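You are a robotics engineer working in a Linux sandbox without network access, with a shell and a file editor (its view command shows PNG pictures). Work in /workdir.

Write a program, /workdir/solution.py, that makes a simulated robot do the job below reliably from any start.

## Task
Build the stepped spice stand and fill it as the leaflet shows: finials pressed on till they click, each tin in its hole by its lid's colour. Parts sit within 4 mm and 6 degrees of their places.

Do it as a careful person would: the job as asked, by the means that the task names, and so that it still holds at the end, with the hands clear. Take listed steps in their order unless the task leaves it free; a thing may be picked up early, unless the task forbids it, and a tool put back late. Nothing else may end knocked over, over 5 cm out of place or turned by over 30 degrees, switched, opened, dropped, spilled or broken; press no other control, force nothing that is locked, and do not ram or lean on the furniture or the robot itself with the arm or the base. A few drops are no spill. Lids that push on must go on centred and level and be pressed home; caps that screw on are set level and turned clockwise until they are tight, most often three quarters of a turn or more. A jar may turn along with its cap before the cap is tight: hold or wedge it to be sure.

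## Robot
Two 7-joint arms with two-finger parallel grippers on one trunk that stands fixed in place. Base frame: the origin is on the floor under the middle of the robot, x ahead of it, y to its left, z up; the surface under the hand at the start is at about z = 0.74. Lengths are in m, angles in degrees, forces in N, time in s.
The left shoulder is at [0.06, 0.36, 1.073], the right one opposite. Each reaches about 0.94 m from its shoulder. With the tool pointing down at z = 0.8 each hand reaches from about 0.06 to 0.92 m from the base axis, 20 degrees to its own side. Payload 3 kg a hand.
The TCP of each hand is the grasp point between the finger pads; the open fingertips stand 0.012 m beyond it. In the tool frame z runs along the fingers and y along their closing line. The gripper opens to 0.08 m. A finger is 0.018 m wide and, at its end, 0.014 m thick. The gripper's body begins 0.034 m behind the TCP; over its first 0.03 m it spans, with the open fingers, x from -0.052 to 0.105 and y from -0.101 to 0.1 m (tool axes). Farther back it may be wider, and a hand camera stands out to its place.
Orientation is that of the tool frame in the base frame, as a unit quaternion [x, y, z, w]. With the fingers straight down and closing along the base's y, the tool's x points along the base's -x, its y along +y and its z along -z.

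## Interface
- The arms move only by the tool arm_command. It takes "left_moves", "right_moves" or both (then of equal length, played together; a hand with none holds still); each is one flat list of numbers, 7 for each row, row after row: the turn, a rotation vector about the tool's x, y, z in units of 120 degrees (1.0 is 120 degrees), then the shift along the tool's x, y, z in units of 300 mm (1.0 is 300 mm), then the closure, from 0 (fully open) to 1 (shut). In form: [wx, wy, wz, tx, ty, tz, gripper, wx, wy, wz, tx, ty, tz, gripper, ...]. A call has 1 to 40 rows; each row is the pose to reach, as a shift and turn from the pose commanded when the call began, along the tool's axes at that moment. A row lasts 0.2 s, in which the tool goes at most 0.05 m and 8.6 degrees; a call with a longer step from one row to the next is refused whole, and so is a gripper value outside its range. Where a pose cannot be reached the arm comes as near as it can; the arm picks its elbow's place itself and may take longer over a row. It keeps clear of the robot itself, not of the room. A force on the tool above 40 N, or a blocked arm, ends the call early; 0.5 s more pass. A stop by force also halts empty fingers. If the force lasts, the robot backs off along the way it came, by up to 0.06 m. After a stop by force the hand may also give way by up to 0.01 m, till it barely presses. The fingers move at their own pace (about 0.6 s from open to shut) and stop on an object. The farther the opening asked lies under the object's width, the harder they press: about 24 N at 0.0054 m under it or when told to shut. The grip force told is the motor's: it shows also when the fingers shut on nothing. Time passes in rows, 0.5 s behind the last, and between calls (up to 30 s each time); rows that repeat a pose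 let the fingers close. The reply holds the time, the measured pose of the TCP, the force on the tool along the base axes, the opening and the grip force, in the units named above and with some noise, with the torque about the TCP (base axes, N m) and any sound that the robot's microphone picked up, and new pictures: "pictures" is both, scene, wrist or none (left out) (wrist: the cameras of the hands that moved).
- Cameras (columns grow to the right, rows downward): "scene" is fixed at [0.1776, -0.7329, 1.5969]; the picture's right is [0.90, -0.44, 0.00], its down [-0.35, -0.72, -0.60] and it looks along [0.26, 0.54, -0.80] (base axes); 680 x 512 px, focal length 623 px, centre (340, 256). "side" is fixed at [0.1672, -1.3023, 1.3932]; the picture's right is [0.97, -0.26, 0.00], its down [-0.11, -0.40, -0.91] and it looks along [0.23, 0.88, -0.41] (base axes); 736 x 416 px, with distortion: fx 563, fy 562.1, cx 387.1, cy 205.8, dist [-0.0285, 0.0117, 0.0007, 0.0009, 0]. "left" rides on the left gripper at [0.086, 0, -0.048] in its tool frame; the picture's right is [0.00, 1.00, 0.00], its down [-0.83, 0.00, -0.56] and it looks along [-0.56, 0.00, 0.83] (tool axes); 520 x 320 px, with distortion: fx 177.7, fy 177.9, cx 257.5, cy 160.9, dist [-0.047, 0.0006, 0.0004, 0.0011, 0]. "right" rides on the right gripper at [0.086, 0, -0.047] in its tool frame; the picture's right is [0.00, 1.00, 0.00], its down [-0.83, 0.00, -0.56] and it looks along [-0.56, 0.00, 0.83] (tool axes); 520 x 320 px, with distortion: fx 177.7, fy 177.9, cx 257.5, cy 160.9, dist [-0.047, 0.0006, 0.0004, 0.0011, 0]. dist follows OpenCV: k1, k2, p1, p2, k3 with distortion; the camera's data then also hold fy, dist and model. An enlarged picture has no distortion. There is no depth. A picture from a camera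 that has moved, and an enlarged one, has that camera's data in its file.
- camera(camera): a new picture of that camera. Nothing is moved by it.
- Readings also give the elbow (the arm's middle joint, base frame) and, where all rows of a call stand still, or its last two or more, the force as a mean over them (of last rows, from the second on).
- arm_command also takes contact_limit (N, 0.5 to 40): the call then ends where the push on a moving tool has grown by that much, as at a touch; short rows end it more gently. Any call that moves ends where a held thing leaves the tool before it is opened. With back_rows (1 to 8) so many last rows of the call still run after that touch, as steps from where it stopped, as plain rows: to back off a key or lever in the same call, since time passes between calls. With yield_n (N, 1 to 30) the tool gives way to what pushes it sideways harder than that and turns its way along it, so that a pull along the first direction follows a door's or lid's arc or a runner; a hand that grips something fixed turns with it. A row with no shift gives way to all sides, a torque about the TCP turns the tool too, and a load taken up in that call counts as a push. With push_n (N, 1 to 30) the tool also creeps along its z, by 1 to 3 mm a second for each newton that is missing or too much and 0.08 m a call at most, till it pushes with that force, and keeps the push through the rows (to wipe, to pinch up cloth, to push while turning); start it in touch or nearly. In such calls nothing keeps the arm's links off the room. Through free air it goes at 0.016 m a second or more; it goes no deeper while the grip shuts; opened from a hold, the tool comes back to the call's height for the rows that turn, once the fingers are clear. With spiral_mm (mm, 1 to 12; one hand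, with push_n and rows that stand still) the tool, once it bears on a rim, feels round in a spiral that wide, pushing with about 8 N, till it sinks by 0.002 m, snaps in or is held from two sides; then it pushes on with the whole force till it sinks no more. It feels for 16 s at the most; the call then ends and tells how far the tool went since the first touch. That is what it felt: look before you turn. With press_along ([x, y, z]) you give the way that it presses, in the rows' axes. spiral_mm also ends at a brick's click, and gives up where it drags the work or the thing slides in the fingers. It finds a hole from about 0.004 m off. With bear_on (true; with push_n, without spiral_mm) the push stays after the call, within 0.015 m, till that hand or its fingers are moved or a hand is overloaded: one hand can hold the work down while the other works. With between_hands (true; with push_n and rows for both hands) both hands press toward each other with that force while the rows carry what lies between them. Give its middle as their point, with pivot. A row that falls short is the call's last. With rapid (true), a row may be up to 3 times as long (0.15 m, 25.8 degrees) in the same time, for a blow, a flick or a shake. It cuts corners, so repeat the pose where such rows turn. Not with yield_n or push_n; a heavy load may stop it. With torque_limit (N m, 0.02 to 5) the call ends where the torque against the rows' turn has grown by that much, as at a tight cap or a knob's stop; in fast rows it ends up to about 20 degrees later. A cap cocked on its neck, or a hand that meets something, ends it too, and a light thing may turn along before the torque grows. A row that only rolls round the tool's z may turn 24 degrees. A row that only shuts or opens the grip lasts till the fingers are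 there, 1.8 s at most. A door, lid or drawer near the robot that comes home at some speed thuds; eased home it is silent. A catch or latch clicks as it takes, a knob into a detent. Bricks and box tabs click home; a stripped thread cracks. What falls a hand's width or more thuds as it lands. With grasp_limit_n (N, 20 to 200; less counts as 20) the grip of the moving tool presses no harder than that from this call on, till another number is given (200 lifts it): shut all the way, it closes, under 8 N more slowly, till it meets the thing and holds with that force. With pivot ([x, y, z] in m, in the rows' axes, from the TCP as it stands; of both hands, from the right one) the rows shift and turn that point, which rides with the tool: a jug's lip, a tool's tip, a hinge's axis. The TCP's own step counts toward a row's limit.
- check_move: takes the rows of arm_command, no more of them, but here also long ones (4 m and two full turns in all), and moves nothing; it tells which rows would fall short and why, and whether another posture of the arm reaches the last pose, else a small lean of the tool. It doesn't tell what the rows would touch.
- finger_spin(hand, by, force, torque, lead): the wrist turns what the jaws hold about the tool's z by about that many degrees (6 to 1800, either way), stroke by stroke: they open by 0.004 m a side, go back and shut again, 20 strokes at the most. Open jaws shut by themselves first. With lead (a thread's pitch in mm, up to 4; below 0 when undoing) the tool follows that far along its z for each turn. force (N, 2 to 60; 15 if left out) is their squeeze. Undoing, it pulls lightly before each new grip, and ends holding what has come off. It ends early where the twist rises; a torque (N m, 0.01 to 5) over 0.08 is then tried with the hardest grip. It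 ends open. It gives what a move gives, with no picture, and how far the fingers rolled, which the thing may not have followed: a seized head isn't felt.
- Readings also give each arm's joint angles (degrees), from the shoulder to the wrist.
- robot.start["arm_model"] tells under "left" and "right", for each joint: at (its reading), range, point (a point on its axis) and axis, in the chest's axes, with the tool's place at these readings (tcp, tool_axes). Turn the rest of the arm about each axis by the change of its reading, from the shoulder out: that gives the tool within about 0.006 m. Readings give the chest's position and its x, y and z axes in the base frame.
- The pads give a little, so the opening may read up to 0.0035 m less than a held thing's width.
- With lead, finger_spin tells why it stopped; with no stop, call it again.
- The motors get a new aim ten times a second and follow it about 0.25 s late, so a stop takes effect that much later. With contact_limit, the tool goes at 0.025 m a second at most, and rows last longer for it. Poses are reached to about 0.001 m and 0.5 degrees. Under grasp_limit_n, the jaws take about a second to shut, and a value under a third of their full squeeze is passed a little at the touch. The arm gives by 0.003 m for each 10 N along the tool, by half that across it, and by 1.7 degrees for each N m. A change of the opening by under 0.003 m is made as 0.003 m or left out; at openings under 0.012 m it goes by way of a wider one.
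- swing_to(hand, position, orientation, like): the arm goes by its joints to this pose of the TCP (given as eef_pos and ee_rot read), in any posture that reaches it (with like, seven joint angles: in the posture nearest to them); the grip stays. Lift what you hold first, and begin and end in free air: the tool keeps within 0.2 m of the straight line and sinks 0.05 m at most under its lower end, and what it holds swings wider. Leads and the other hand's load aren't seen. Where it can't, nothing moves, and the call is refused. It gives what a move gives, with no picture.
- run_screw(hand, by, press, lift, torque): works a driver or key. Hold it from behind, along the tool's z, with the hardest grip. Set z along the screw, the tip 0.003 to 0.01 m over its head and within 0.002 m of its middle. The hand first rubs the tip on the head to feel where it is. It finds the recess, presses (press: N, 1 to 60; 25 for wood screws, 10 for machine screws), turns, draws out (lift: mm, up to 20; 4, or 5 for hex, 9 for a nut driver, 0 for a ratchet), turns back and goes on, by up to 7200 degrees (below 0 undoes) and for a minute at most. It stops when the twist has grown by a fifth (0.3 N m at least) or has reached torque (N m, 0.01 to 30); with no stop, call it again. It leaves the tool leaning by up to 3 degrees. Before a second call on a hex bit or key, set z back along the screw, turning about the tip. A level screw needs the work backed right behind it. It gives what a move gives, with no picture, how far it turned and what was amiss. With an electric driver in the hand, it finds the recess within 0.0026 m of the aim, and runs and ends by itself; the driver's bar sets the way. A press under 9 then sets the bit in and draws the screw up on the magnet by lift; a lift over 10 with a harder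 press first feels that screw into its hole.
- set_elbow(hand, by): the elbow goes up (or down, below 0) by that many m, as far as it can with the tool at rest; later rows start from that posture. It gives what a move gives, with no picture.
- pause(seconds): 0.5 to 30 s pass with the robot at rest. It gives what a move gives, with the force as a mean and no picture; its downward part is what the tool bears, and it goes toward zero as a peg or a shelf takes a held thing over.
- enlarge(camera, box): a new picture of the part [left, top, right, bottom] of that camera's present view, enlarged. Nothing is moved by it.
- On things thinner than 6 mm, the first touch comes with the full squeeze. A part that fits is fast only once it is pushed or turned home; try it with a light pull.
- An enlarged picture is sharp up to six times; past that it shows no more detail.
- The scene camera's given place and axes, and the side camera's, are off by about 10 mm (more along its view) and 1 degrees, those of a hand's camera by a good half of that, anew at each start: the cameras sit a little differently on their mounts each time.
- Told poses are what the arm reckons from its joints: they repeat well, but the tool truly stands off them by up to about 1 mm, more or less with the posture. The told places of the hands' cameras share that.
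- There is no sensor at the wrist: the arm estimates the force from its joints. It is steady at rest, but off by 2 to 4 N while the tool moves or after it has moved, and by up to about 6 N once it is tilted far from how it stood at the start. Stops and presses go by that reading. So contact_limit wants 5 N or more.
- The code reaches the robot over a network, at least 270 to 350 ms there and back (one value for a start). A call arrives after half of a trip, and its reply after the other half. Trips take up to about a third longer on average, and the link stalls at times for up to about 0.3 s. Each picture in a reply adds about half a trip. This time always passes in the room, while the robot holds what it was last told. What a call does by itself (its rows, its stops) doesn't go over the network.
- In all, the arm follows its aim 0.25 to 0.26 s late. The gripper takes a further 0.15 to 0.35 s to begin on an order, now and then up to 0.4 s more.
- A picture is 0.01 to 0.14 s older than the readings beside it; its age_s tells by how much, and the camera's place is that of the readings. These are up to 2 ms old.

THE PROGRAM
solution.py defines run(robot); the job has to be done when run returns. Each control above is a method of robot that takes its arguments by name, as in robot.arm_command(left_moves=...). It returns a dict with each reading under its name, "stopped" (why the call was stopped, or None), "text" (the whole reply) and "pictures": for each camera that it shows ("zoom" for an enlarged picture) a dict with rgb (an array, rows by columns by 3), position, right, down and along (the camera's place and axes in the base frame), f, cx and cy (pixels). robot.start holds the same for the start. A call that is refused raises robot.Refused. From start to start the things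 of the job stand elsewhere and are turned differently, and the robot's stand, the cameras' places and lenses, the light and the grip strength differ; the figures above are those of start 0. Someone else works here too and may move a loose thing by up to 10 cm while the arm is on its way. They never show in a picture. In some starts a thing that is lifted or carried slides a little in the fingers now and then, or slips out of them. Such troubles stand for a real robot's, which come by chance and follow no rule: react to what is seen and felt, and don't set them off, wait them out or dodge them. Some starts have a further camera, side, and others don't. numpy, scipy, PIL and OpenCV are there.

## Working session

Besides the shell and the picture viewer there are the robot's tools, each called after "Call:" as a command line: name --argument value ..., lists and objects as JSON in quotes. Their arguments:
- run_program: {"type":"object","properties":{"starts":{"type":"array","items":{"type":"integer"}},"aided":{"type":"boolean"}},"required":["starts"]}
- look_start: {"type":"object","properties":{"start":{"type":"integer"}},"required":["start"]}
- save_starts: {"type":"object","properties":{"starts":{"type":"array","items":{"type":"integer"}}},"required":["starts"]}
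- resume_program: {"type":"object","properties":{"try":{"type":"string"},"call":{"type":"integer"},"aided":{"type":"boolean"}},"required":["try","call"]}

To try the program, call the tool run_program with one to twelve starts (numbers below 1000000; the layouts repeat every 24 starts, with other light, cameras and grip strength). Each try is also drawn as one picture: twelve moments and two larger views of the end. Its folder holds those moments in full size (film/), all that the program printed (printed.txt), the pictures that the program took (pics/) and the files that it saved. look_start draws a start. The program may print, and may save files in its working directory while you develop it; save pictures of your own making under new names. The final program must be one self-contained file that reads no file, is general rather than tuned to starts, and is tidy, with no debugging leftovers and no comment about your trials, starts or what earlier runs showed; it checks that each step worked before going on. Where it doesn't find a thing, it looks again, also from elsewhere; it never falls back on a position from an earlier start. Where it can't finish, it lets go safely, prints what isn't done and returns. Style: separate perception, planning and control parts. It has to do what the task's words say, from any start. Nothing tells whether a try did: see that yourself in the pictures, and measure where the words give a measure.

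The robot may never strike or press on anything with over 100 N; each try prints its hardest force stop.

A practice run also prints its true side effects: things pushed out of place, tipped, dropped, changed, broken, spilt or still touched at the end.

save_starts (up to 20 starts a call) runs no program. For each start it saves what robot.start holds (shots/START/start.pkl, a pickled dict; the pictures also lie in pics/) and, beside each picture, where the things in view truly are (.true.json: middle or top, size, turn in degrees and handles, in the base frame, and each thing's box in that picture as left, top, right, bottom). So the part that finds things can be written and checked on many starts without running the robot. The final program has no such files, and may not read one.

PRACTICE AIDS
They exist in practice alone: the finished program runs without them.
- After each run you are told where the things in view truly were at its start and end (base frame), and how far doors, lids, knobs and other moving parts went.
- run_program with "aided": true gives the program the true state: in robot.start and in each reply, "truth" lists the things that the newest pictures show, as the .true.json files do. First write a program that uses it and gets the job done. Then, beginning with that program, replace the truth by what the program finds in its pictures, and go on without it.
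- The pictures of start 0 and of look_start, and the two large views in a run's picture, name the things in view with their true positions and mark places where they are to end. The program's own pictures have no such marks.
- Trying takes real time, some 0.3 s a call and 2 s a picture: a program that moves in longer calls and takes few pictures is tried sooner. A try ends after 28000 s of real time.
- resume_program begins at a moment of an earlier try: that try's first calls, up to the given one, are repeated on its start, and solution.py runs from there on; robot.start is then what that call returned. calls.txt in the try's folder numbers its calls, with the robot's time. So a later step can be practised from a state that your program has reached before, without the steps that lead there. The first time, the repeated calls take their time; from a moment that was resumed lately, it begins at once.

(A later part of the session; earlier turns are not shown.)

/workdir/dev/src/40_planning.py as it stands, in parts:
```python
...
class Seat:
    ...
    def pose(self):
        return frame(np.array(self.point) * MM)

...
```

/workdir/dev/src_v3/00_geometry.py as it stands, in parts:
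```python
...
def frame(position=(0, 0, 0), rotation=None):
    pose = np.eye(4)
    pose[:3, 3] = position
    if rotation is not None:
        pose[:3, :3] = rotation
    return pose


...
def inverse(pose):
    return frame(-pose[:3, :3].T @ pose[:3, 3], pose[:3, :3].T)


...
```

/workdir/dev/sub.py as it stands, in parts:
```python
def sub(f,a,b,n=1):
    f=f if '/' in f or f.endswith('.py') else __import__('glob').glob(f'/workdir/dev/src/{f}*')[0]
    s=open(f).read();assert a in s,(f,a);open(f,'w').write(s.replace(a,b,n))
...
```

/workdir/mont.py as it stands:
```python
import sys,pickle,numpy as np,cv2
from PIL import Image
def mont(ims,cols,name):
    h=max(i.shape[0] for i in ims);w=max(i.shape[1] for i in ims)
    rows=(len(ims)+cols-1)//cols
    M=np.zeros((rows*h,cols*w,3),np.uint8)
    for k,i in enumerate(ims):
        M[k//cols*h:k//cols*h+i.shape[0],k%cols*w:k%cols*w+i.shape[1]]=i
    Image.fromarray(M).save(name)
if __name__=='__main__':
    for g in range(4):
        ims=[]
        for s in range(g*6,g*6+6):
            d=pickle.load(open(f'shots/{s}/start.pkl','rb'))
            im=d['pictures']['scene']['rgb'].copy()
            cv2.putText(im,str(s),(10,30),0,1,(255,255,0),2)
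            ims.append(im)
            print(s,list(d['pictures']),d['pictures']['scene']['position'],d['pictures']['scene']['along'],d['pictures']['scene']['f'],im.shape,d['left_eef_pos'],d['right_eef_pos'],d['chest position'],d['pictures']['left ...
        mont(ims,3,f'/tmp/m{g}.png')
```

```bash
cd /workdir/dev; cat src/60_job.py
```

```text
# ======================================================================================
# The job
# ======================================================================================

def patch(middle, half_x, half_y, height=0.0):
    """Points that span a piece of the table."""
    return np.asarray(middle) + np.array(list(product((-half_x, 0, half_x), (-half_y, 0, half_y), (0, height))))


def close_ups(things, margin):
    """Sets of points for pictures of things of one shape: one set or, if they are long, one for each end."""
    shape = things[0].shape
    low, high = shape.low - margin, shape.high + margin
    spans = [(low[1], -0.04), (0.04, high[1])] if high[1] > 0.1 else [(low[1], high[1])]
    boxes = [list(product((low[0], high[0]), span, (low[2], high[2]))) for span in spans]
    return [np.vstack([transform(thing.pose, box) for thing in things]) for box in boxes]


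class Job:
    ATTEMPTS = 8

    def __init__(self, robot):
        self.scene, self.seats = Scene(), []
        self.hands = {name: Hand(robot, name) for name in ("right", "left")}
        self.arms = [hand.arm for hand in self.hands.values()]
        self.out, self.tried = set(self.hands), []

    @property
    def plinth(self):
        return self.scene.stand[0]

    # ---------------------------------------------------------------- moving

    def hand_for(self, point):
        """The hand on a point's side; near the middle, the one that is at work."""
        return max(self.hands.values(), key=lambda hand: bool(hand.load) + hand.arm.side * point[1] + 0.2 * (hand.name in self.out))

    def call_out(self, hand):
        """Let a hand have the table to itself."""
        for other in self.hands.values():
            if other is not hand:
                self.park(other)
        self.out.add(hand.name)

    def go(self, hand, pose):
        """Take a hand to a pose, clear of all known things and with the other hand out of the way."""
        self.call_out(hand)
        self.move(hand, pose)

    def move(self, hand, pose):
        apart = [hand.load.thing] if hand.load else []
        opening = max(hand.opening, hand.FULL_OPENING * (1 - hand.closure))
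        hand.travel(Clearance(self.scene, *apart).route(hand.arm, hand.pose, pose, opening, hand.load))

    def park(self, hand):
        if hand.name in self.out:
            self.move(hand, hand.arm.parked)
            self.out.remove(hand.name)

    def look_from(self, hand, camera, heading, tilt, *patches):
        self.go(hand, hand.stance_to_see(np.asarray(camera), heading, tilt))
        return [hand.look(points) for points in patches]

    # ---------------------------------------------------------------- looking round

    def find_plinth(self):
        hand = self.hands["right"]
        for x, y in ((0.42, -0.12), (0.5, 0.1), (0.5, -0.3), (0.32, 0.0)):
            middle = np.array([x + 0.1, y, MAT_Z])
            views = self.look_from(hand, (x, y, 1.22), 0, 18, patch(middle, 0.28, 0.42))
            self.scene.find(PLINTH, TopView(views, middle[:2], (0.28, 0.35)), blur=6 * MM)
            if self.scene.things:
                self.scene.stand = self.scene.things[:1]
                return views
        raise Trouble("no plinth in sight")

    def circle_plinth(self, hand):
        """Views of the plinth from all round and from far to the hand's side, to calibrate its camera by."""
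        middle, side, views = place_of(self.plinth.pose), hand.arm.side, []
        for heading, tilt, slant in ((20, 10, 15), (-50, 28, 0), (-110, 0, 28), (-170, 22, 8)):
            camera = middle + 0.29 * (UP - np.tan(np.radians(slant)) * turn(z=side * heading)[:3, 0])
            views += self.look_from(hand, camera, side * heading, tilt, patch(middle + (0.02, 0, 0), 0.1, 0.17, 0.02))
        for y in (0.15, 0.37):
            patches = [patch(middle + (x, side * (0.1 + y / 2), 0), 0.14, 0.22, 0.08) for x in (-0.02, 0.2)]
            views += self.look_from(hand, middle + (0.02, side * y, 0.38), 0, 18, *patches)
        return views

    def calibrate(self, hand, views, spread):
        """Find the camera's true mount, and which way round the plinth stands."""
        fit([Group([self.plinth], spread)], views, [], 12 * MM, hand.eye)
        _, plinth = self.scene.weigh(self.plinth, views, MM)
        self.plinth.pose = plinth.pose
        if credit(self.plinth, views, []) < LIKELY:
            raise Trouble(f"the {hand.name} camera doesn't show the plinth clearly")

    def survey(self):
        """Find all things, calibrate both cameras and read the leaflet."""
        scene, right, left = self.scene, self.hands["right"], self.hands["left"]
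        views = self.find_plinth()
        views += self.circle_plinth(right)
        self.calibrate(right, views, (15, 15, 0.3, 0.05, 0.05, 3))
        self.read_order(right)
        views += self.circle_plinth(left)
        self.calibrate(left, [view for view in views if view.eye is left.eye], (0.5, 0.5, 0.1, 0.05, 0.05, 0.3))
        middle, half = self.plinth.middle[:2] + (0.08, -0.04), (0.3, 0.56)
        scene.mat = find_mat(views, middle, half)
        high = [view for view in views if place_of(view.pose)[2] > 1.1]
        self.find_missing(high, TopView(high, middle, half, scene.loose(LEAFLET)))
        for hand in self.hands.values():
            groups = [Group([thing], scene.looseness(thing)) for thing in scene.things]
            fit(groups, [view for view in views if view.eye is hand.eye], [], 1.5 * MM, hand.eye)

    def read_order(self, hand):
        """Find the leaflet behind the plinth and take the places of the tins from it."""
        middle, views = place_of(self.plinth.pose), []
        for y in (-0.16, -0.03, -0.3, 0.12):
            views += self.look_from(hand, middle + (0.12, y, 0.36), 0, 8, patch(middle + (0.35, y, 0), 0.07, 0.24, 0.08))
            if len(views) > 1:
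                self.scene.find(LEAFLET, TopView(views, middle[:2] + (0.35, -0.1), (0.12, 0.42)))
                for colours in filter(None, (read_leaflet(leaflet, views) for leaflet in self.scene.loose(LEAFLET))):
                    self.seats = stand_seats(colours)
                    return
        raise Trouble("the leaflet can't be read")

    def find_missing(self, views, top):
        for shape in self.scene.KIT:
            self.scene.find(shape, top)
        self.scene.name_tins(views)

    def inspect(self, spot):
        """Look at the things round a point from three sides, and bring the scene up to date there."""
        hand, middle, views = self.hand_for(spot), np.array([*spot[:2], MAT_Z]), []
        for x, y in ((-0.1, -0.09), (0.02, 0.0), (-0.1, 0.09)):
            views += self.look_from(hand, middle + (x, y, 0.38), 0, 18, patch(middle, 0.17, 0.2, 0.06))
        top = TopView(views, middle[:2], (0.19, 0.22), [hand.load.thing] if hand.load else [])
        self.scene.review(top)
        self.find_missing(views, top)
        return views

    def search(self, near):
        """Look round a point, and then all over the table for as long as a part is missing."""
        self.inspect(near)
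        zones = [place_of(self.plinth.pose) + (x, y, 0) for x in (-0.03, 0.22) for y in (-0.5, -0.24, 0.02, 0.28, 0.5)]
        for zone in sorted(zones, key=lambda zone: norm(zone[:2] - near[:2])):
            if any(map(self.scene.missing, self.scene.PARTS)):
                self.inspect(zone)

    # ---------------------------------------------------------------- handling

    def take(self, plan):
        """Look at a thing from close by, and grip it."""
        hand, thing, grip = self.hands[plan.arm.name], plan.thing, plan.grip
        self.tried.append((plan.arm, grip))
        back = max(0.0, thing.corners[:, 2].max() - plan.take[2, 3]) + 30 * MM
        hand.closure = 1 - grip.wide / hand.FULL_OPENING
        self.go(hand, backed_off(plan.take, thing, back))
        held_as, place = inverse(thing.pose) @ plan.take, thing.middle
        views = [hand.look(points) for points in close_ups([thing], 22 * MM)]
        if self.scene.settle(thing, views, 3 * MM) < LIKELY:
            self.scene.things.remove(thing)
            raise Trouble(f"the {thing.name} isn't where it was", place)
        if thing.shape is TIN and not self.scene.confirm_colour(thing, views):
            raise Trouble(f"the tin has a {thing.colour} lid", place)
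        tool = thing.pose @ held_as
        if hand.creep([backed_off(tool, thing, back - 8 * MM), tool], 5 * MM, 10)["stopped"]:
            if pose_gap(hand.pose, tool)[0] > 4 * MM:
                if grip.leans:
                    plan.arm.shunned.append(plan.take)
                raise Trouble(f"the fingers met something on their way to the {thing.name}", place)
            tool = hand.pose
        if not hand.grip(Load(thing, inverse(tool) @ thing.pose, grip.width, thing.pose)):
            hand.set_opening(grip.wide)
            raise Trouble(f"the fingers missed the {thing.name}", place)
        return hand

    def sight(self, hand, seat, blur):
        """Measure in the same pictures how the hand holds its part and where the stand is."""
        thing, scene = hand.load.thing, self.scene
        guides = [guide.thing for guide, _ in seat.guides]
        goal = Thing(thing.shape, nearest_alike(seat.goal(self.plinth), thing.shape, thing.pose))
        views = [hand.look(points) for points in close_ups([thing, goal], 20 * MM)]
        if scene.fit_held(thing, views[-1].tool, views, blur) < 0.45:
            raise Trouble(f"the {thing.name} isn't in the fingers as it was", thing.middle)
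        hand.load.pose = inverse(views[-1].tool) @ thing.pose
        fit([Group(scene.stand, (2, 2, 0.3, 0.05, 0.05, 0.5))], views, scene.things, blur)
        if guides:
            fit([Group([guide], (0.5, 0.5, 0.1, 0.2, 0.2, 0.2)) for guide in guides], views, scene.things, 0.7 * MM)
        support, count = edge_support(scene.stand, views, scene.things)
        if support < 0.4 and count > 30:
            raise Trouble("the stand isn't where it was", self.plinth.middle)

    def insert(self, hand, seat, leave):
        """Line the held part up over its place and lower it home, feeling for the hole if it misses."""
        def tool_at(height):
            goal = nearest_alike(seat.goal(self.plinth), seat.shape, leave @ hand.load.pose)
            return shift(z=height) @ goal @ inverse(hand.load.pose)

        def height():
            return hand.load.thing.pose[2, 3] - seat.goal(self.plinth)[2, 3]

        rest = (leave @ hand.load.pose)[2, 3] - seat.goal(self.plinth)[2, 3]
        rest = rest if rest > 1.5 * MM and seat.fall else 0.0
        overview = 90 * MM if seat.shape is RISER else seat.entry + 25 * MM
        self.go(hand, tool_at(overview))
        for _ in range(3):
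            self.sight(hand, seat, 3 * MM)
            hand.travel([tool_at(seat.entry + 5 * MM)], 15 * MM)
            self.sight(hand, seat, MM)
            end = tool_at(rest or -5 * MM)
            hand.creep([tool_at(seat.entry + 2 * MM), end], 2.5 * MM, 7)
            if height() > rest + 4 * MM:
                hand.feel_in()
                if rest + 4 * MM < height() < seat.entry - 3 * MM:
                    hand.creep([shift(z=end[2, 3] - hand.pose[2, 3]) @ hand.pose], 2.5 * MM, 10)
            if height() < rest + 4 * MM:
                return
            hand.travel([shift(z=overview - height()) @ hand.pose], 15 * MM)
        raise Trouble(f"the {seat.name} doesn't go into its place", hand.load.thing.middle)

    def press(self, hand, finial):
        """Press a finial that stands on its pin with the shut fingertips, till it clicks."""
        hand.closure = 1.0
        tips = shift(z=FINIAL_HEIGHT * MM + FINGERTIPS) @ FINGERS_DOWN
        _, touch = best_stance(Clearance(self.scene, finial), hand.arm, frame(place_of(finial.pose)), FINIAL, tips, 0.0)
        for force in (20, 30):
            self.go(hand, shift(z=12 * MM) @ touch)
            hand.set_opening(0.0)
            hand.creep([shift(z=-22 * MM) @ touch], 1.5 * MM, force)
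            if hand.clicked:
                break
        hand.closure = 0.7
        hand.travel([shift(z=20 * MM) @ touch], 15 * MM)

    def set_down(self, hand, leave):
        """Lower the held thing till it stands, let go of it, and check that it stays."""
        self.go(hand, shift(z=20 * MM) @ leave)
        hand.creep([shift(z=-10 * MM) @ leave], 2.5 * MM, 7)
        load = self.let_go(hand)
        views = [hand.look(points) for points in close_ups([load.thing], 22 * MM)]
        if self.scene.settle(load.thing, views, 3 * MM) < LIKELY and hand.grip(replace(load, clings=True)):
            raise Trouble(f"the {load.thing.name} came along on a finger", load.thing.middle)

    def let_go(self, hand):
        """Open the fingers a little and lift them clear. Returns what they held."""
        load, hand.load = hand.load, None
        hand.set_opening(load.width + 2 * RELEASE_GAP)
        rise = max(0.0, load.thing.corners[:, 2].max() - hand.pose[2, 3]) + 35 * MM
        clear = backed_off(hand.aim.pose, load.thing, rise)
        if load.clings:  # strip it off the finger, against what it stands on
            hand.creep([shift(z=-16 * MM) @ hand.aim.pose], 2 * MM, 20)
        hand.travel([clear], 15 * MM)
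        return load

    def roll(self, plan):
        """Roll a thing away from what it lies against, and look where it has come to rest."""
        hand = self.hands[plan.arm.name]
        hand.closure = 1.0
        self.go(hand, shift(z=20 * MM) @ plan.take)
        hand.set_opening(0.0)
        hand.creep([shift(z=-6 * MM) @ plan.take], 1.5 * MM, 5)
        stroke = plan.leave @ inverse(plan.take)
        hand.follow(hand.arm.way(hand.aim.pose, stroke @ hand.aim.pose, 4 * MM, 2), push_n=5)
        hand.travel([shift(z=40 * MM) @ plan.leave], 10 * MM)
        self.search(plan.thing.middle)

    def seated(self, hand, seat, thing):
        """Check from above that a part sits in its place."""
        scene = self.scene
        thing.pose = nearest_alike(seat.goal(self.plinth), seat.shape, thing.pose)
        views = [hand.look(points) for points in close_ups([thing], 22 * MM)]
        groups = [Group(scene.stand, (1, 1, 0.3, 0.05, 0.05, 0.3)), Group([thing], (1, 1, 0.7, 0.5, 0.5, 0.5))]
        fit(groups, views, scene.things, 1.5 * MM)
        return credit(thing, views, scene.things) > 0.45 and seat.holds(thing, self.plinth)

    # ---------------------------------------------------------------- the steps

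    def qualms(self, arm, grip):
        """What speaks against an arm and a grip: that the arm is parked, or that they were tried for this seat."""
        return 1.0 * (arm.name not in self.out) + sum(0.3 + 0.4 * (used is grip) for by, used in self.tried if by is arm)

    def planner(self, thing):
        return Planner(self.scene, self.arms, thing, self.qualms)

    def rehearse(self, plan):
        """Have the robot check a plan's moves. If they would fall short, the arm shuns the stance that is to blame."""
        hand, corners = self.hands[plan.arm.name], []
        self.call_out(hand)
        for stance in (plan.take, plan.leave):
            corners += [shift(z=rise * MM) @ stance for rise in (80, 0, 80)]
            if not hand.reaches(corners + [hand.arm.at_ease]):
                hand.arm.shunned.append(stance)
                return False
        return True

    def best_plan(self, things, kind):
        """The best plan of a kind for any of the things, among those that the arms can carry out."""
        planners = [self.planner(thing) for thing in things]
        for _ in range(10):
            plan = cheapest(map(kind, planners))
            if plan is None or self.rehearse(plan):
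                return plan
        return None

    def candidates(self, seat):
        return list(filter(seat.suits, self.scene.loose(seat.shape)))

    def next_to_move(self, seat):
        """The parts that suit a seat or, before them, one that has fallen into it, onto them or onto the stand."""
        candidates, goal = self.candidates(seat), Thing(seat.shape, seat.goal(self.plinth))
        fallen = [thing for thing in self.scene.loose(*self.scene.PARTS)
                  if any(map(thing.lies_over, [goal, *candidates] + [self.plinth] * seat.suits(thing)))]
        return sorted(fallen, key=seat.suits)[:1] or candidates

    def rearrange(self, things):
        """Make one of some like things easier to take: move it to a free spot or, failing that, roll it clear."""
        seat = next(seat for seat in self.seats if seat.suits(things[0]) and seat.thing is None)
        if plan := self.best_plan(things, lambda planner: planner.detour(seat)):
            self.set_down(self.take(plan), plan.leave)
        elif plan := self.best_plan(things, Planner.roll):
            self.roll(plan)
        else:
            raise Trouble(f"no way to take the {things[0].name}", things[0].middle)

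    def plan_for(self, seat):
        """A transfer of a loose part straight to its seat; if there is none yet, things are rearranged first."""
        for _ in range(4):
            if things := self.next_to_move(seat):
                if seat.suits(things[0]) and (plan := self.best_plan(things, lambda planner: planner.to_seat(seat))):
                    return plan
                self.rearrange(things)
        raise Trouble(f"no way to bring the {seat.name} to its place", self.plinth.middle)

    def carry_to(self, seat):
        """Bring a loose part to its seat. Returns the hand and the part."""
        plan = self.plan_for(seat)
        hand = self.take(plan)
        hand.clicked = False
        for _ in range(2):
            self.insert(hand, seat, plan.leave)
            load = self.let_go(hand)
            if self.seated(hand, seat, plan.thing):
                return hand, plan.thing
            if not hand.grip(replace(load, clings=True)):  # it may have come along on a finger
                break
        raise Trouble(f"the {seat.name} doesn't sit in its place", plan.thing.middle)

    def bring(self, seat):
        there = [thing for thing in self.candidates(seat) if seat.holds(thing, self.plinth)]
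        hand, thing = (self.hand_for(there[0].middle), there[0]) if there else self.carry_to(seat)
        if seat.shape is FINIAL and (there or not hand.clicked):
            self.press(hand, thing)
            if not self.seated(hand, seat, thing):
                raise Trouble(f"the {seat.name} came off its pin", thing.middle)
            if not hand.clicked:
                print(f"{seat.name}: pressed hard, but no click was heard")
        seat.thing = thing
        self.scene.stand.append(thing)

    def put_away(self, hand):
        """Set the held thing on a free spot or, if there is none, where it was taken from."""
        load, planner = hand.load, self.planner(hand.load.thing)
        hold, opening = inverse(load.pose), load.width + 2 * RELEASE_GAP
        stances = (best_stance(planner.clearance, hand.arm, spot, load.thing.shape, hold, opening)
                   for spot in planner.free_spots(0))
        self.set_down(hand, next((tool for cost, tool in stances if cost < np.inf), load.origin @ hold))

    def empty_hands(self):
        """Put away what a hand still holds, and forget where a thing is that has slipped out."""
        for hand in self.hands.values():
            if hand.load and hand.opening < hand.load.width - 6 * MM:
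                self.scene.things.remove(hand.load.thing)
                hand.load = None
            if hand.load:
                self.put_away(hand)

    def fill(self, seat):
        """Bring a part to its seat; after any trouble, empty the hands, look round and begin again."""
        self.tried, place = [], None
        for arm in self.arms:
            arm.shunned.clear()
        for _ in range(self.ATTEMPTS):
            try:
                self.empty_hands()
                if place is not None:
                    self.search(place)
                if not self.candidates(seat):
                    self.search(self.plinth.middle)
                if self.candidates(seat):
                    self.bring(seat)
                return
            except Trouble as trouble:
                print(f"{seat.name}: {trouble}")
                place = trouble.place

    def check_tins(self):
        """Look at the stand once more, and count the seats as empty that don't show their tins."""
        scene, views = self.scene, self.inspect(self.plinth.middle)
        for seat in self.seats:
            if seat.shape is TIN and (tin := seat.thing):
                if scene.settle(tin, views, 1.5 * MM) < LIKELY or not seat.holds(tin, self.plinth):
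                    print(f"{seat.name}: not seen in its hole")
                    scene.stand.remove(tin)
                    scene.things.remove(tin)
                    seat.thing = None

    def build(self):
        """Take the steps in the leaflet's order. Only a part that carries others ends the job if it fails."""
        self.survey()
        if any(map(self.scene.missing, self.scene.PARTS)):
            self.search(self.plinth.middle + (0.05, 0.3, 0))
        for _ in range(2):
            for seat in self.seats:
                if seat.thing is None:
                    self.fill(seat)
                if seat.thing is None and seat.shape not in (FINIAL, TIN):
                    return
            self.check_tins()
            if all(seat.thing for seat in self.seats):
                return

    def withdraw(self):
        """Let go of everything and take both hands away from the stand."""
        for _ in range(self.ATTEMPTS):
            try:
                self.empty_hands()
                for hand in self.hands.values():
                    self.park(hand)
                return
            except Trouble as trouble:
                print(f"while withdrawing: {trouble}")

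    def run(self):
        try:
            self.build()
        except Trouble as trouble:
            print(f"giving up: {trouble}")
        self.withdraw()
        undone = [seat.name for seat in self.seats if seat.thing is None] if self.seats else ["the whole stand"]
        print("not done: " + ", ".join(undone) if undone else "the stand is built and filled")


def run(robot):
    Job(robot).run()
```

```bash
cd /workdir/dev; cat build.sh; cat trace.py; cat e9.py; cat show.py; cat sub.py; cat /tmp/t1.py; cat mc.py; cat tr; cat resume.py
```

```text
#!/bin/sh
# build.sh [extra files]: dev build with trace; build.sh final: clean build
cd /workdir/dev
if [ "$1" = final ]; then cat src/*.py > ../solution.py; else cat src/*.py trace.py "$@" > ../solution.py; fi
python3 -m py_compile ../solution.py && wc -l ../solution.py


# ---- development trace (not part of the final file) ----
import pickle, time, traceback, os
np.set_printoptions(precision=2,suppress=True,linewidth=200)
_log=open('trace.txt','w');_T=[0.0];_N=[0,0];_J=[None]
def say(*a): print(f'{_T[0]:6.1f} c{_N[0]}',*a,file=_log,flush=True)
def tw(T): return np.r_[place_of(T)*1e3,turn_vector(T)]
class Spy:
    def __init__(s,r): s.r=r;s.start=r.start;s.Refused=r.Refused
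    def __getattr__(s,n):
        def f(**k):
            d=getattr(s.r,n)(**k);_N[0]+=1;_T[0]=d.get('t',_T[0])
            if n=='check_move':
                if 'short' in d['text']: say('   check',d['text'][-200:])
            elif n!='enlarge':
                a=k.get('hand') or('left' if 'left_moves' in k else 'right');m=k.get(a+'_moves',[0]*7)
                extra=[l for l in d['text'].splitlines() if not l.startswith(("t:","left_","right_","chest")) and "joints allow" not in l]
                say('  ',n[:3],a[0],len(m)//7,(np.array(m[-4:-1])*300).round(1),{x:y for x,y in k.items() if 'moves' not in x} or '','->',np.array(d.get(a+'_eef_pos',[0]))*1e3,'F',d.get(a+'_wrist_force'),'w',d.get(a+'_gripper_width'),d.get(a+'_grip_force'),'q',[round(x) for x in d.get(a+'_joint angles',[])],*[l.replace('the force on the tool changed by as much as was asked','LIM').split('; the commanded')[0] for l in extra])
            return d
        return f
SH={s.name:s for s in(PLINTH,SIDE,RISER,RAIL,FINIAL,TIN,LEAFLET)}
_V=[]
def snap(tag,views=None):
    """save the newest view with the present beliefs"""
    j=_J[0];os.makedirs('dbg',exist_ok=True)
    for v in views or _V[-1:]:
        _N[1]+=1
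        pickle.dump(dict(jpg=cv2.imencode('.png',v.rgb)[1],f=v.focal,c=v.centre,tool=v.tool,mount=v.eye.mount,cor=v.eye.correction,opening=v.opening,things=[(t.shape.name,t.pose,t.colour,t in j.scene.stand) for t in j.scene.things],eyes={n:(h.eye.mount,h.eye.correction) for n,h in j.hands.items()},out=j.out,mat=j.scene.mat and (j.scene.mat.shape.boxes,j.scene.mat.pose)),open(f'dbg/{_N[1]:03d}_{tag}.pkl','wb'))
def hook(cls,name,after=None,before=None):
    f=getattr(cls,name)
    def g(s,*a,**k):
        b=before(s,*a) if before else None
        try: r=f(s,*a,**k)
        except Trouble as e:
            if not hasattr(e,'told'): e.told=1;say('TROUBLE',name,e);snap('trouble')
            raise
        if after: after(s,r,b,*a)
        return r
    setattr(cls,name,g)
def _look(s,v,b,*a): v.opening=s.opening;_V.append(v);del _V[:-30]
hook(Hand,'look',_look)
def _survey(s,r,b):
    say('SURVEY',{sh.name:s.scene.missing(sh) for sh in s.scene.KIT if s.scene.missing(sh)},*[tw(h.eye.correction) for h in s.hands.values()],'cpu',round(time.process_time()));snap('survey',_V)
hook(Job,'survey',_survey)
def _off(s,seat,t):
    g=seat.goal(s.plinth);return tw(inverse(g)@nearest_alike(t.pose,t.shape,g))
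def _last(t): return _V[-2:] if t.shape.high[1]>.1 else _V[-1:]
def _sight(s,r,b,hand,seat,*a):
    t=hand.load.thing;g=seat.goal(s.plinth)
    say('sight',seat.name,'slid',tw(hand.load.pose@inverse(b[0])),'stand',tw(inverse(b[1])@s.plinth.pose)[[0,1,2,5]],'goal',tw(inverse(b[2])@g)[[0,1,2,5]],'off',_off(s,seat,t),'cr',round(credit(t,_last(t),s.scene.things),2),round(edge_support(s.scene.stand,_last(t),s.scene.things)[0],2),f'#{_N[1]+1}');snap('sight',_last(t))
hook(Job,'sight',_sight,lambda s,h,seat,*a:(h.load.pose,s.plinth.pose,seat.goal(s.plinth)))
def _take(s,r,b,plan,*a):
    t=plan.thing;say('TOOK',t.name,'moved',tw(inverse(b)@t.pose),'cr',round(credit(t,_last(t),s.scene.things),2),tin_tint(t,_V[-1:],s.scene.things) if t.shape is TIN else '',f'#{_N[1]+1}');snap('take',_last(t))
hook(Job,'take',_take,lambda s,p,*a:(say('TAKE',p.thing.name,p.arm.name,round(p.cost,1),place_of(p.grip.pose)*1e3,'at',p.thing.middle*1e3,'lean',round(lean_of(p.thing.pose)),*[round(heading_of(x@FINGERS_DOWN)) for x in(p.take,p.leave)]),p.thing.pose)[1])
def _seated(s,r,b,hand,seat,t):
    say('SEATED',seat.name,r,_off(s,seat,t),round(credit(t,_last(t),s.scene.things),2),f'#{_N[1]+1}','cpu',round(time.process_time()));snap('seated',_last(t))
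hook(Job,'seated',_seated)
_S=[None]
hook(Job,'insert',lambda s,r,b,hand,seat,*a:say('INSERTED',seat.name,_off(s,seat,hand.load.thing)),lambda s,h,seat,*a:_S.__setitem__(0,seat))
hook(Hand,'feel_in',lambda h,r,b,*a:say('FELT',_S[0].name,b,'->',_off(_J[0],_S[0],h.load.thing)),lambda h,*a:_off(_J[0],_S[0],h.load.thing))
def _insp(s,r,b,spot):
    say('INSPECT',np.array(spot[:2]),'gone',[t.name for t in b if t not in s.scene.things],'new',[(t.name,(t.middle*1e3).round().tolist(),round(lean_of(t.pose))) for t in s.scene.things if t not in b],'missing',{sh.name:s.scene.missing(sh) for sh in s.scene.KIT if s.scene.missing(sh)},f'#{_N[1]+1}');snap('inspect',_V[-3:])
hook(Job,'inspect',_insp,lambda s,*a:list(s.scene.things))
hook(Job,'press',lambda s,r,b,h,*a:say('PRESSED',h.clicked));hook(Job,'bring');hook(Job,'rehearse',lambda s,r,b,p:r or say('SHUNNED',p.thing.name,p.arm.name,len(p.arm.shunned),tw(p.take),tw(p.leave)));hook(Hand,'untangle',lambda h,*a:say('UNTANGLED',tw(h.pose)));hook(Job,'check_tins',lambda s,*a:say('CHECK',np.array([credit(x.thing,_V[-3:],s.scene.things) for x in s.seats[9:] if x.thing]),np.array([norm(_off(s,x,x.thing)[:3]) for x in s.seats[9:] if x.thing]).round(1)));hook(Job,'roll',lambda s,r,b,p:say('ROLLED',p.thing.name,p.arm.name,tw(p.take),tw(p.leave)[:3]));hook(Job,'set_down',lambda s,*a:say('SETDOWN'))
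def run(robot):
    j=_J[0]=Job(Spy(robot))
    try: j.run()
    except Exception as e: say(traceback.format_exc());print('EXC',repr(e))
    say('END',sum(s.thing is not None for s in j.seats));print('seated',sum(s.thing is not None for s in j.seats),'t',_T[0],'cpu',round(time.process_time()))


# ---- experiment: let go of things while they are carried, then let the job recover ----
_st=int(os.getcwd().split('start')[-1].split('_')[0]);_rng=np.random.default_rng([_st,SALT])
_P={SIDE:.5,RISER:.5,RAIL:.5,FINIAL:.0,TIN:.25};_done=set();_ins=Job.insert
def _dropping(s,hand,seat,leave):
    if seat.name not in _done:
        _done.add(seat.name)
        if _rng.random()<_P[seat.shape]:
            end=shift(z=seat.entry+25*MM if seat.shape is not RISER else .09)@leave;C=Clearance(s.scene,hand.load.thing)
            way=hand.poses_along(C.route(hand.arm,hand.pose,end,hand.opening,hand.load),.035,8)
            k=int(_rng.uniform(.1,.9)*len(way));first=max(0,k-8)
            if first: hand.follow(way[:first])
            part=way[first:k+3];m=hand.moves(part);rows=np.reshape(m[hand.name+'_moves'],(-1,7));rows[k-first:,6]=max(0,1-(hand.load.width+.008)/.08)
            hand.read(hand.robot.arm_command(**{hand.name+'_moves':rows.ravel().tolist()}));hand.aim=Aim(hand.pose)
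            say('DROP',seat.name,k,len(way),'over plinth',(hand.load.thing.middle-place_of(s.plinth.pose))*1e3)
            hand.set_opening(0.)
    return _ins(s,hand,seat,leave)
Job.insert=_dropping
"""show.py run ids... : overlay of saved beliefs"""
from off import *
SH={s.name:s for s in(PLINTH,SIDE,RISER,RAIL,FINIAL,TIN,LEAFLET)}
def rundir(r): return sorted(glob.glob(f'/workdir/runs/{r}' if '_' in str(r) else f'/workdir/runs/*_start{r}'))[-1]
def dbg(r,i):
    d=pickle.load(open(glob.glob(f'{rundir(r)}/dbg/{int(i):03d}_*')[0],'rb'))
    v=View.__new__(View);v.rgb=cv2.imdecode(d['jpg'],1);v.focal,v.centre,v.tool=d['f'],d['c'],d['tool'];v.eye=Eye(d['mount'],d['cor']);v.gripper=gripper(v.tool,d['opening'],False)
    S=Scene();S.things=[Thing(SH[n],p,c) for n,p,c,_ in d['things']];S.stand=[t for t,q in zip(S.things,d['things']) if q[3]]
    if d['mat']: S.mat=Thing(Shape('mat','mat',180,boxes=d['mat'][0]/MM),d['mat'][1])
    return v,S
if __name__=='__main__':
    ims=[];r=sys.argv[1];args=sys.argv[2:]
    for a in args:
        if ':' in a: r,a=a.split(':')
        v,S=dbg(r,a.rstrip('r'));im=draw(v,[] if a.endswith('r') else S.things,1.5 if len(args)<5 else 1);cv2.putText(im,f'{r}:{a}',(4,14),0,.5,(255,255,0));ims.append(im)
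    mont(ims,2 if len(args)<5 else 3,'/tmp/a.png')
def sub(f,a,b,n=1):
    f=f if '/' in f or f.endswith('.py') else __import__('glob').glob(f'/workdir/dev/src/{f}*')[0]
    s=open(f).read();assert a in s,(f,a);open(f,'w').write(s.replace(a,b,n))
def cut(f,a,b,new):
    """replace from a up to (not including) b"""
    f=f if '/' in f or f.endswith('.py') else __import__('glob').glob(f'/workdir/dev/src/{f}*')[0]
    s=open(f).read();i=s.index(a);j=s.index(b,i) if b else len(s);open(f,'w').write(s[:i]+new+s[j:])
import sys;sys.path.insert(0,'/workdir/dev')
from show import *
def insp(run,i,spot,drop=()):
    V=[dbg(run,k)[0] for k in range(i,i+3)];S=dbg(run,i)[1]
    for t in list(S.things):
        if t.name in drop and t not in S.stand: S.things.remove(t)
    b=list(S.things);t0=time.time();top=TopView(V,spot,(0.19,0.22));S.review(top)
    for sh in S.KIT: S.find(sh,top)
    S.name_tins(V)
    print(run,i,np.round(S.grounds(top),3),'gone',[t.name for t in b if t not in S.things],[(t.name,t.middle,round(lean_of(t.pose)),round(credit(t,V,S.things),2)) for t in S.things if t not in b],round(time.time()-t0,1))
    return V,S
if __name__=='__main__':
    insp('033_start48',108,(.38,-.05));insp('033_start48',111,(.38,-.04));insp('033_start48',120,(.38,.22))
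    V,S=insp('033_start29',22,(.46,.05),['purple tin'])
    print([(t.name,t.middle,t.lies_over(S.stand[0])) for t in S.loose(SIDE)])
"""mc.py shape n: planner coverage for things lying at random"""
from show import *
import re,os
arms=[Arm(n,(0,0,1.073)) for n in('right','left')]
q=lambda a,g:0
rng=np.random.default_rng(int(sys.argv[3]) if len(sys.argv)>3 else 0)
def first_id(run,pat):
    for l in open(rundir(run)+'/trace.txt'):
        m=re.search(pat+r'.*#(\d+)',l)
        if m: return m[1]
def solve(S,t,seat,depth=0):
    P=Planner(S,arms,t,q)
    if P.to_seat(seat): return 'direct'
    if depth>2: return 'LOOP'
    p=P.detour(seat)
    if p: t.pose=p.leave@inverse(p.grip.pose);return f'r{int(lean_of(t.pose)>45)}>'+solve(S,t,seat,depth+1)
    p=P.roll()
    if p: t.pose=p.leave@inverse(p.take)@t.pose;return 'roll>'+solve(S,t,seat,depth+1)
    return 'NONE'
kind=sys.argv[1];sh={'tin':TIN,'side':SIDE,'finial':FINIAL,'utin':TIN}[kind];out={};T=0
for i in range(int(sys.argv[2])):
    run=os.path.basename(rng.choice(glob.glob('/workdir/runs/018_*')));seats=stand_seats(list(LIDS))
    seat=rng.choice([s for s in seats if s.shape is sh])
    seat.guides=();k=seats.index(seat);ids=[re.search(r'#(\d+)',l)[1] for l in open(rundir(run)+'/trace.txt') if 'SEATED' in l]
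    v,S=dbg(run,ids[k]);t=min(S.loose(sh),key=lambda t:norm(t.middle-transform(S.stand[0].pose@seat.pose,sh.middle)));S.things.remove(t)
    for _ in range(200):
        p=place_of(S.stand[0].pose)+(rng.uniform(-.1,.1 if sh is SIDE else .3),rng.uniform(-.35,.2) if sh is not TIN else rng.uniform(-.2,.45),0);ins=S.inside_mat(p)[0]
        p[2]=MAT_Z if ins>0 else TABLE_Z
        if sh is SIDE and S.stand[0].distance((p+(0,0,.01))[None])[0]<0: p[2]+=.0205
        if -.03<ins<0 or ins<-.08: continue
        t.pose=frame(p)@turn(z=rng.uniform(0,360))@stencil(sh,0 if kind=='utin' else rng.integers(1,len(RESTS[sh])))[0]
        if S.has_room(t,.1*MM) and S.may_rest(t,p[2]): break
    S.things.append(t);rel=(t.middle-place_of(S.stand[0].pose));h=bearing(t.pose[:3,2]);gap=Clearance(S,t).from_things(t,.05);t0=time.time();r=solve(S,t,seat);out[r]=out.get(r,0)+1
    T=max(T,time.time()-t0)
    if 'NONE' in r or 'LOOP' in r: print(run,seat.name,rel,'hd',round(h),'gap',round(gap*1e3),r,round(time.time()-t0))
print(out,T)
#!/bin/sh
# tr START [from-regex] [n]: trace lines (all lines from regex on, else only the summary lines)
case $1 in *_*) d=/workdir/runs/$1;; *) d=$(ls -d /workdir/runs/*_start$1 | tail -1);; esac
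if [ -n "$2" ]; then awk "/$2/{p=1} p" $d/trace.txt | head -${3:-30}; else grep -v '    arm ' $d/trace.txt; fi | sed -E 's/  +/ /g; s/\[ /[/g; s/ \]/]/g' | cut -c1-${W:-230}


def restore(robot,run,i,extra=()):
    """a Job in the state of dbg picture i of a run"""
    import glob
    d=pickle.load(open(glob.glob(f'/workdir/runs/{run}/dbg/{i:03d}_*')[0],'rb'));st=int(run.split('start')[1].split('_')[0])
    s0=pickle.load(open(f'/workdir/shots/{st}/start.pkl','rb'));sp=Spy(robot);sp.start=s0;j=_J[0]=Job(sp)
    now=sp.pause(seconds=.5)
    for n,h in j.hands.items():
        h.read(now);h.aim=Aim(h.pose);h.closure=1-h.opening/.08
        if 'eyes' in d: h.eye.mount,h.eye.correction=d['eyes'][n]
        elif np.allclose(h.eye.mount,d['mount'],atol=1e-6): h.eye.correction=d['cor']
    j.out={n for n,h in j.hands.items() if abs(h.pose[1,3])<.5 or h.pose[2,3]<1.05}
    S=j.scene;S.things=[Thing(SH[n],p,c) for n,p,c,_ in d['things']];S.stand=[t for t in S.things if t.shape is PLINTH]
    S.mat=Thing(Shape('mat','mat',180,boxes=d['mat'][0]/MM),d['mat'][1]);j.seats=stand_seats(list(LIDS))
    for seat in j.seats:
        for t in S.loose(seat.shape):
            if norm(place_of(t.pose)-place_of(j.plinth.pose@seat.pose))<.004: seat.thing=t;S.stand.append(t)
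    return j
```

```bash
cd /workdir; ls runs | tail -30; nproc; free -g
```

```text
031_start39
031_start40
031_start41
031_start42
031_start43
031_start44
031_start45
031_start46
031_start47
032_start29
033_start29
033_start41
033_start48
033_start49
033_start50
033_start51
033_start52
033_start53
033_start54
033_start55
034_start0
034_start1
034_start10
034_start2
034_start3
034_start4
034_start6
034_start7
034_start8
034_start9
2
               total        used        free      shared  buff/cache   available
Mem:               3           0           3           0           0           3
Swap:              0           0           0
```

```bash
cd /workdir/dev; cp -r src src_v4; python3 - <<'E'
from sub import *
sub('00',"    return frame(-pose[:3, :3].T @ pose[:3, 3], pose[:3, :3].T)","    return np.linalg.inv(pose)")
E
for s in 1 4 7 6; do echo == $s; W=200 ./tr 034_start$s | grep -A14 'DROP riser' | head -20; done; cat off.py
```

```text
== 1
 225.3 c102 DROP riser 12 17 over plinth [32.14 -32.92 147.43]
 227.4 c103 TROUBLE bring the riser block slipped out of the fingers
 235.7 c109 INSPECT [0.49 -0.08] gone [] new [('riser block', [400.0, -100.0, 790.0], 1)] missing {} #37
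 235.7 c109 TROUBLE bring no way to take the riser block
 245.6 c115 INSPECT [0.4 -0.1] gone [] new [] missing {} #41
 245.6 c115 TROUBLE bring no way to take the riser block
 253.9 c121 INSPECT [0.4 -0.1] gone [] new [] missing {} #45
 253.9 c121 TROUBLE bring no way to take the riser block
 262.1 c127 INSPECT [0.4 -0.1] gone [] new [] missing {} #49
 262.1 c127 TROUBLE bring no way to take the riser block
 270.6 c133 INSPECT [0.4 -0.1] gone [] new [] missing {} #53
 270.6 c133 TROUBLE bring no way to take the riser block
 279.1 c139 INSPECT [0.4 -0.1] gone [] new [] missing {} #57
 279.1 c139 TROUBLE bring no way to take the riser block
 287.5 c145 INSPECT [0.4 -0.1] gone [] new [] missing {} #61
== 4
 170.5 c90 DROP riser 11 17 over plinth [32.79 -67.11 147.92]
 172.5 c91 TROUBLE bring the riser block slipped out of the fingers
 180.6 c97 INSPECT [0.48 -0.04] gone [] new [('riser block', [559.0, -56.0, 786.0], 7)] missing {} #36
 180.6 c97 TROUBLE bring no way to take the riser block
 190.4 c103 INSPECT [0.56 -0.06] gone [] new [] missing {} #40
 190.4 c103 TROUBLE bring no way to take the riser block
 198.8 c109 INSPECT [0.56 -0.06] gone [] new [] missing {} #44
 198.8 c109 TROUBLE bring no way to take the riser block
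 207.2 c115 INSPECT [0.56 -0.06] gone [] new [] missing {} #48
 207.2 c115 TROUBLE bring no way to take the riser block
 215.5 c121 INSPECT [0.56 -0.06] gone [] new [] missing {} #52
 215.5 c121 TROUBLE bring no way to take the riser block
 223.9 c127 INSPECT [0.56 -0.06] gone [] new [] missing {} #56
 223.9 c127 TROUBLE bring no way to take the riser block
 232.4 c133 INSPECT [0.56 -0.06] gone [] new [] missing {} #60
== 7
 172.3 c90 DROP riser 9 21 over plinth [74.03 -187.77 149.52]
 174.1 c91 TROUBLE bring the riser block slipped out of the fingers
 180.9 c97 INSPECT [0.5 -0.29] gone ['finial', 'finial'] new [('riser block', [501.0, -314.0, 770.0], 0), ('finial', [599.0, -357.0, 764.0], 0)] missing {'finial': 1} #36
 193.7 c103 INSPECT [0.39 -0.34] gone [] new [] missing {'finial': 1} #39
 204.5 c109 INSPECT [0.64 -0.34] gone [] new [('finial', [720.0, -432.0, 749.0], 85)] missing {} #42
 204.5 c109 TROUBLE bring no way to take the riser block
 214.3 c115 INSPECT [0.5 -0.31] gone [] new [] missing {} #46
 214.3 c115 TROUBLE bring no way to take the riser block
 222.9 c121 INSPECT [0.5 -0.31] gone [] new [] missing {} #50
 222.9 c121 TROUBLE bring no way to take the riser block
 231.5 c127 INSPECT [0.5 -0.31] gone [] new [] missing {} #54
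 231.5 c127 TROUBLE bring no way to take the riser block
 239.8 c133 INSPECT [0.5 -0.31] gone [] new [] missing {} #58
 239.8 c133 TROUBLE bring no way to take the riser block
 248.3 c139 INSPECT [0.5 -0.31] gone [] new [] missing {} #62
== 6
 154.4 c76 DROP riser 9 17 over plinth [77.54 -120.73 151.09]
 156.6 c77 TROUBLE bring the riser block slipped out of the fingers
 164.5 c83 INSPECT [0.43 -0.28] gone ['finial', 'finial'] new [('riser block', [569.0, -184.0, 784.0], 13)] missing {'finial': 2} #31
 186.5 c89 INSPECT [0.32 -0.4] gone [] new [] missing {'finial': 2} #34
 197.7 c95 INSPECT [0.32 -0.14] gone [] new [] missing {'finial': 2} #37
 212.1 c101 INSPECT [0.57 -0.4] gone [] new [('finial', [437.0, -385.0, 764.0], 0)] missing {'finial': 1} #40
 224.8 c107 INSPECT [0.57 -0.14] gone ['riser block'] new [('riser block', [567.0, -161.0, 799.0], 11)] missing {'finial': 1} #43
 247.9 c113 INSPECT [0.32 -0.66] gone [] new [] missing {'finial': 1} #46
 256.8 c119 INSPECT [0.57 -0.66] gone [] new [] missing {'finial': 1} #49
 268.9 c126 INSPECT [0.32 0.12] gone [] new [] missing {'finial': 1} #52
 280.2 c132 INSPECT [0.57 0.12] gone [] new [] missing {'finial': 1} #55
 291.6 c138 INSPECT [0.32 0.34] gone [] new [] missing {'finial': 1} #58
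 300.8 c144 INSPECT [0.57 0.34] gone [] new [] missing {'finial': 1} #61
 300.8 c146 TAKE riser block left 2.7 [0. 0. 23.] at [566.95 -161.24 799.29] lean 11 -91 -91
 315.9 c152 TROUBLE take the fingers missed the riser block
"""offline helpers"""
import sys,glob,pickle,json,time
sys.path.insert(0,'/workdir')
from mont import mont
for _f in sorted(glob.glob('/workdir/dev/src/*.py')): exec(compile(open(_f).read(),_f,'exec'))
np.set_printoptions(precision=3,suppress=True,linewidth=170)
STARTS=[0,2,4,5,9,10,11,14,15,17,19,23]
def truth(s):
    T={}
    for c in ['scene','side','left','right']:
        for t in json.load(open(f'/workdir/shots/{s}/pics/000_{c}.true.json'))['things']: T[(t['name'],tuple(t['centre']))]=t
    return list(T.values())
def load(s,cam=False):
    L=pickle.load(open(f'/workdir/runs/007_start{s}/log.pkl','rb'));d=pickle.load(open(f'/workdir/shots/{s}/start.pkl','rb'))
    eyes={}
    for a in('left','right'):
        T=frame(d[a+'_eef_pos'],Rotation.from_quat(d[a+'_ee_rot']).as_matrix())
        eyes[a]=Eye(inverse(T)@camera_pose(d['pictures'][a]))
    V={}
    for l in L: V.setdefault((l['arm'],l['tag']),[]).append(View(l['pic'],eyes[l['arm']],.08))
    return eyes,V
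def draw(view,things,scale=1.5,others=None):
    im=cv2.resize(view.rgb,None,fx=scale,fy=scale,interpolation=cv2.INTER_CUBIC)
    for t in things:
        tr=Trace(t,view,things if others is None else others,.0006)
        if tr.count:
            for u,m in zip(view.project(tr.points)[0],tr.matches()):
                cv2.circle(im,tuple(np.round(((u+.5)*scale-.5)*16).astype(int)),9,(0,255,255) if m>.4 else (255,0,255),-1,16,4)
    return im
def tw(T): return np.r_[place_of(T)*1e3,turn_vector(T)]
SHAPES={'rack plinth':PLINTH,'holed rail':RAIL,'stepped side':SIDE,'riser block':RISER}
LID={'basil':'green','caraway':'brown','chilli':'red','fennel':'teal','juniper':'blue','mace':'orange','mustard':'yellow','nigella':'black','sesame':'white','sumac':'purple'}
def true_things(tr):
    out=[]
    for t in tr:
        if t['name'] in SHAPES: sh=SHAPES[t['name']];out.append(Thing(sh,frame(t['centre'])@turn(z=t['yaw']+90)@frame(-sh.middle)))
        elif t['name'].endswith(' tin'): out.append(Thing(TIN,frame(t['centre'])@turn(x=-t['tilt'])@frame(-TIN.middle),LID[t['name'][:-4]]))
    return out
def cload(s):
    eyes,V=load(s);S=pickle.load(open('/tmp/cal.pkl','rb'))
    for a in eyes: eyes[a].correction=S[s][a]
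    return eyes,V
```

```bash
cd /workdir/dev; python3 show.py 034_start1 38 034_start4:37 034_start7:37 034_start6:32
```

```text
(no output)
```

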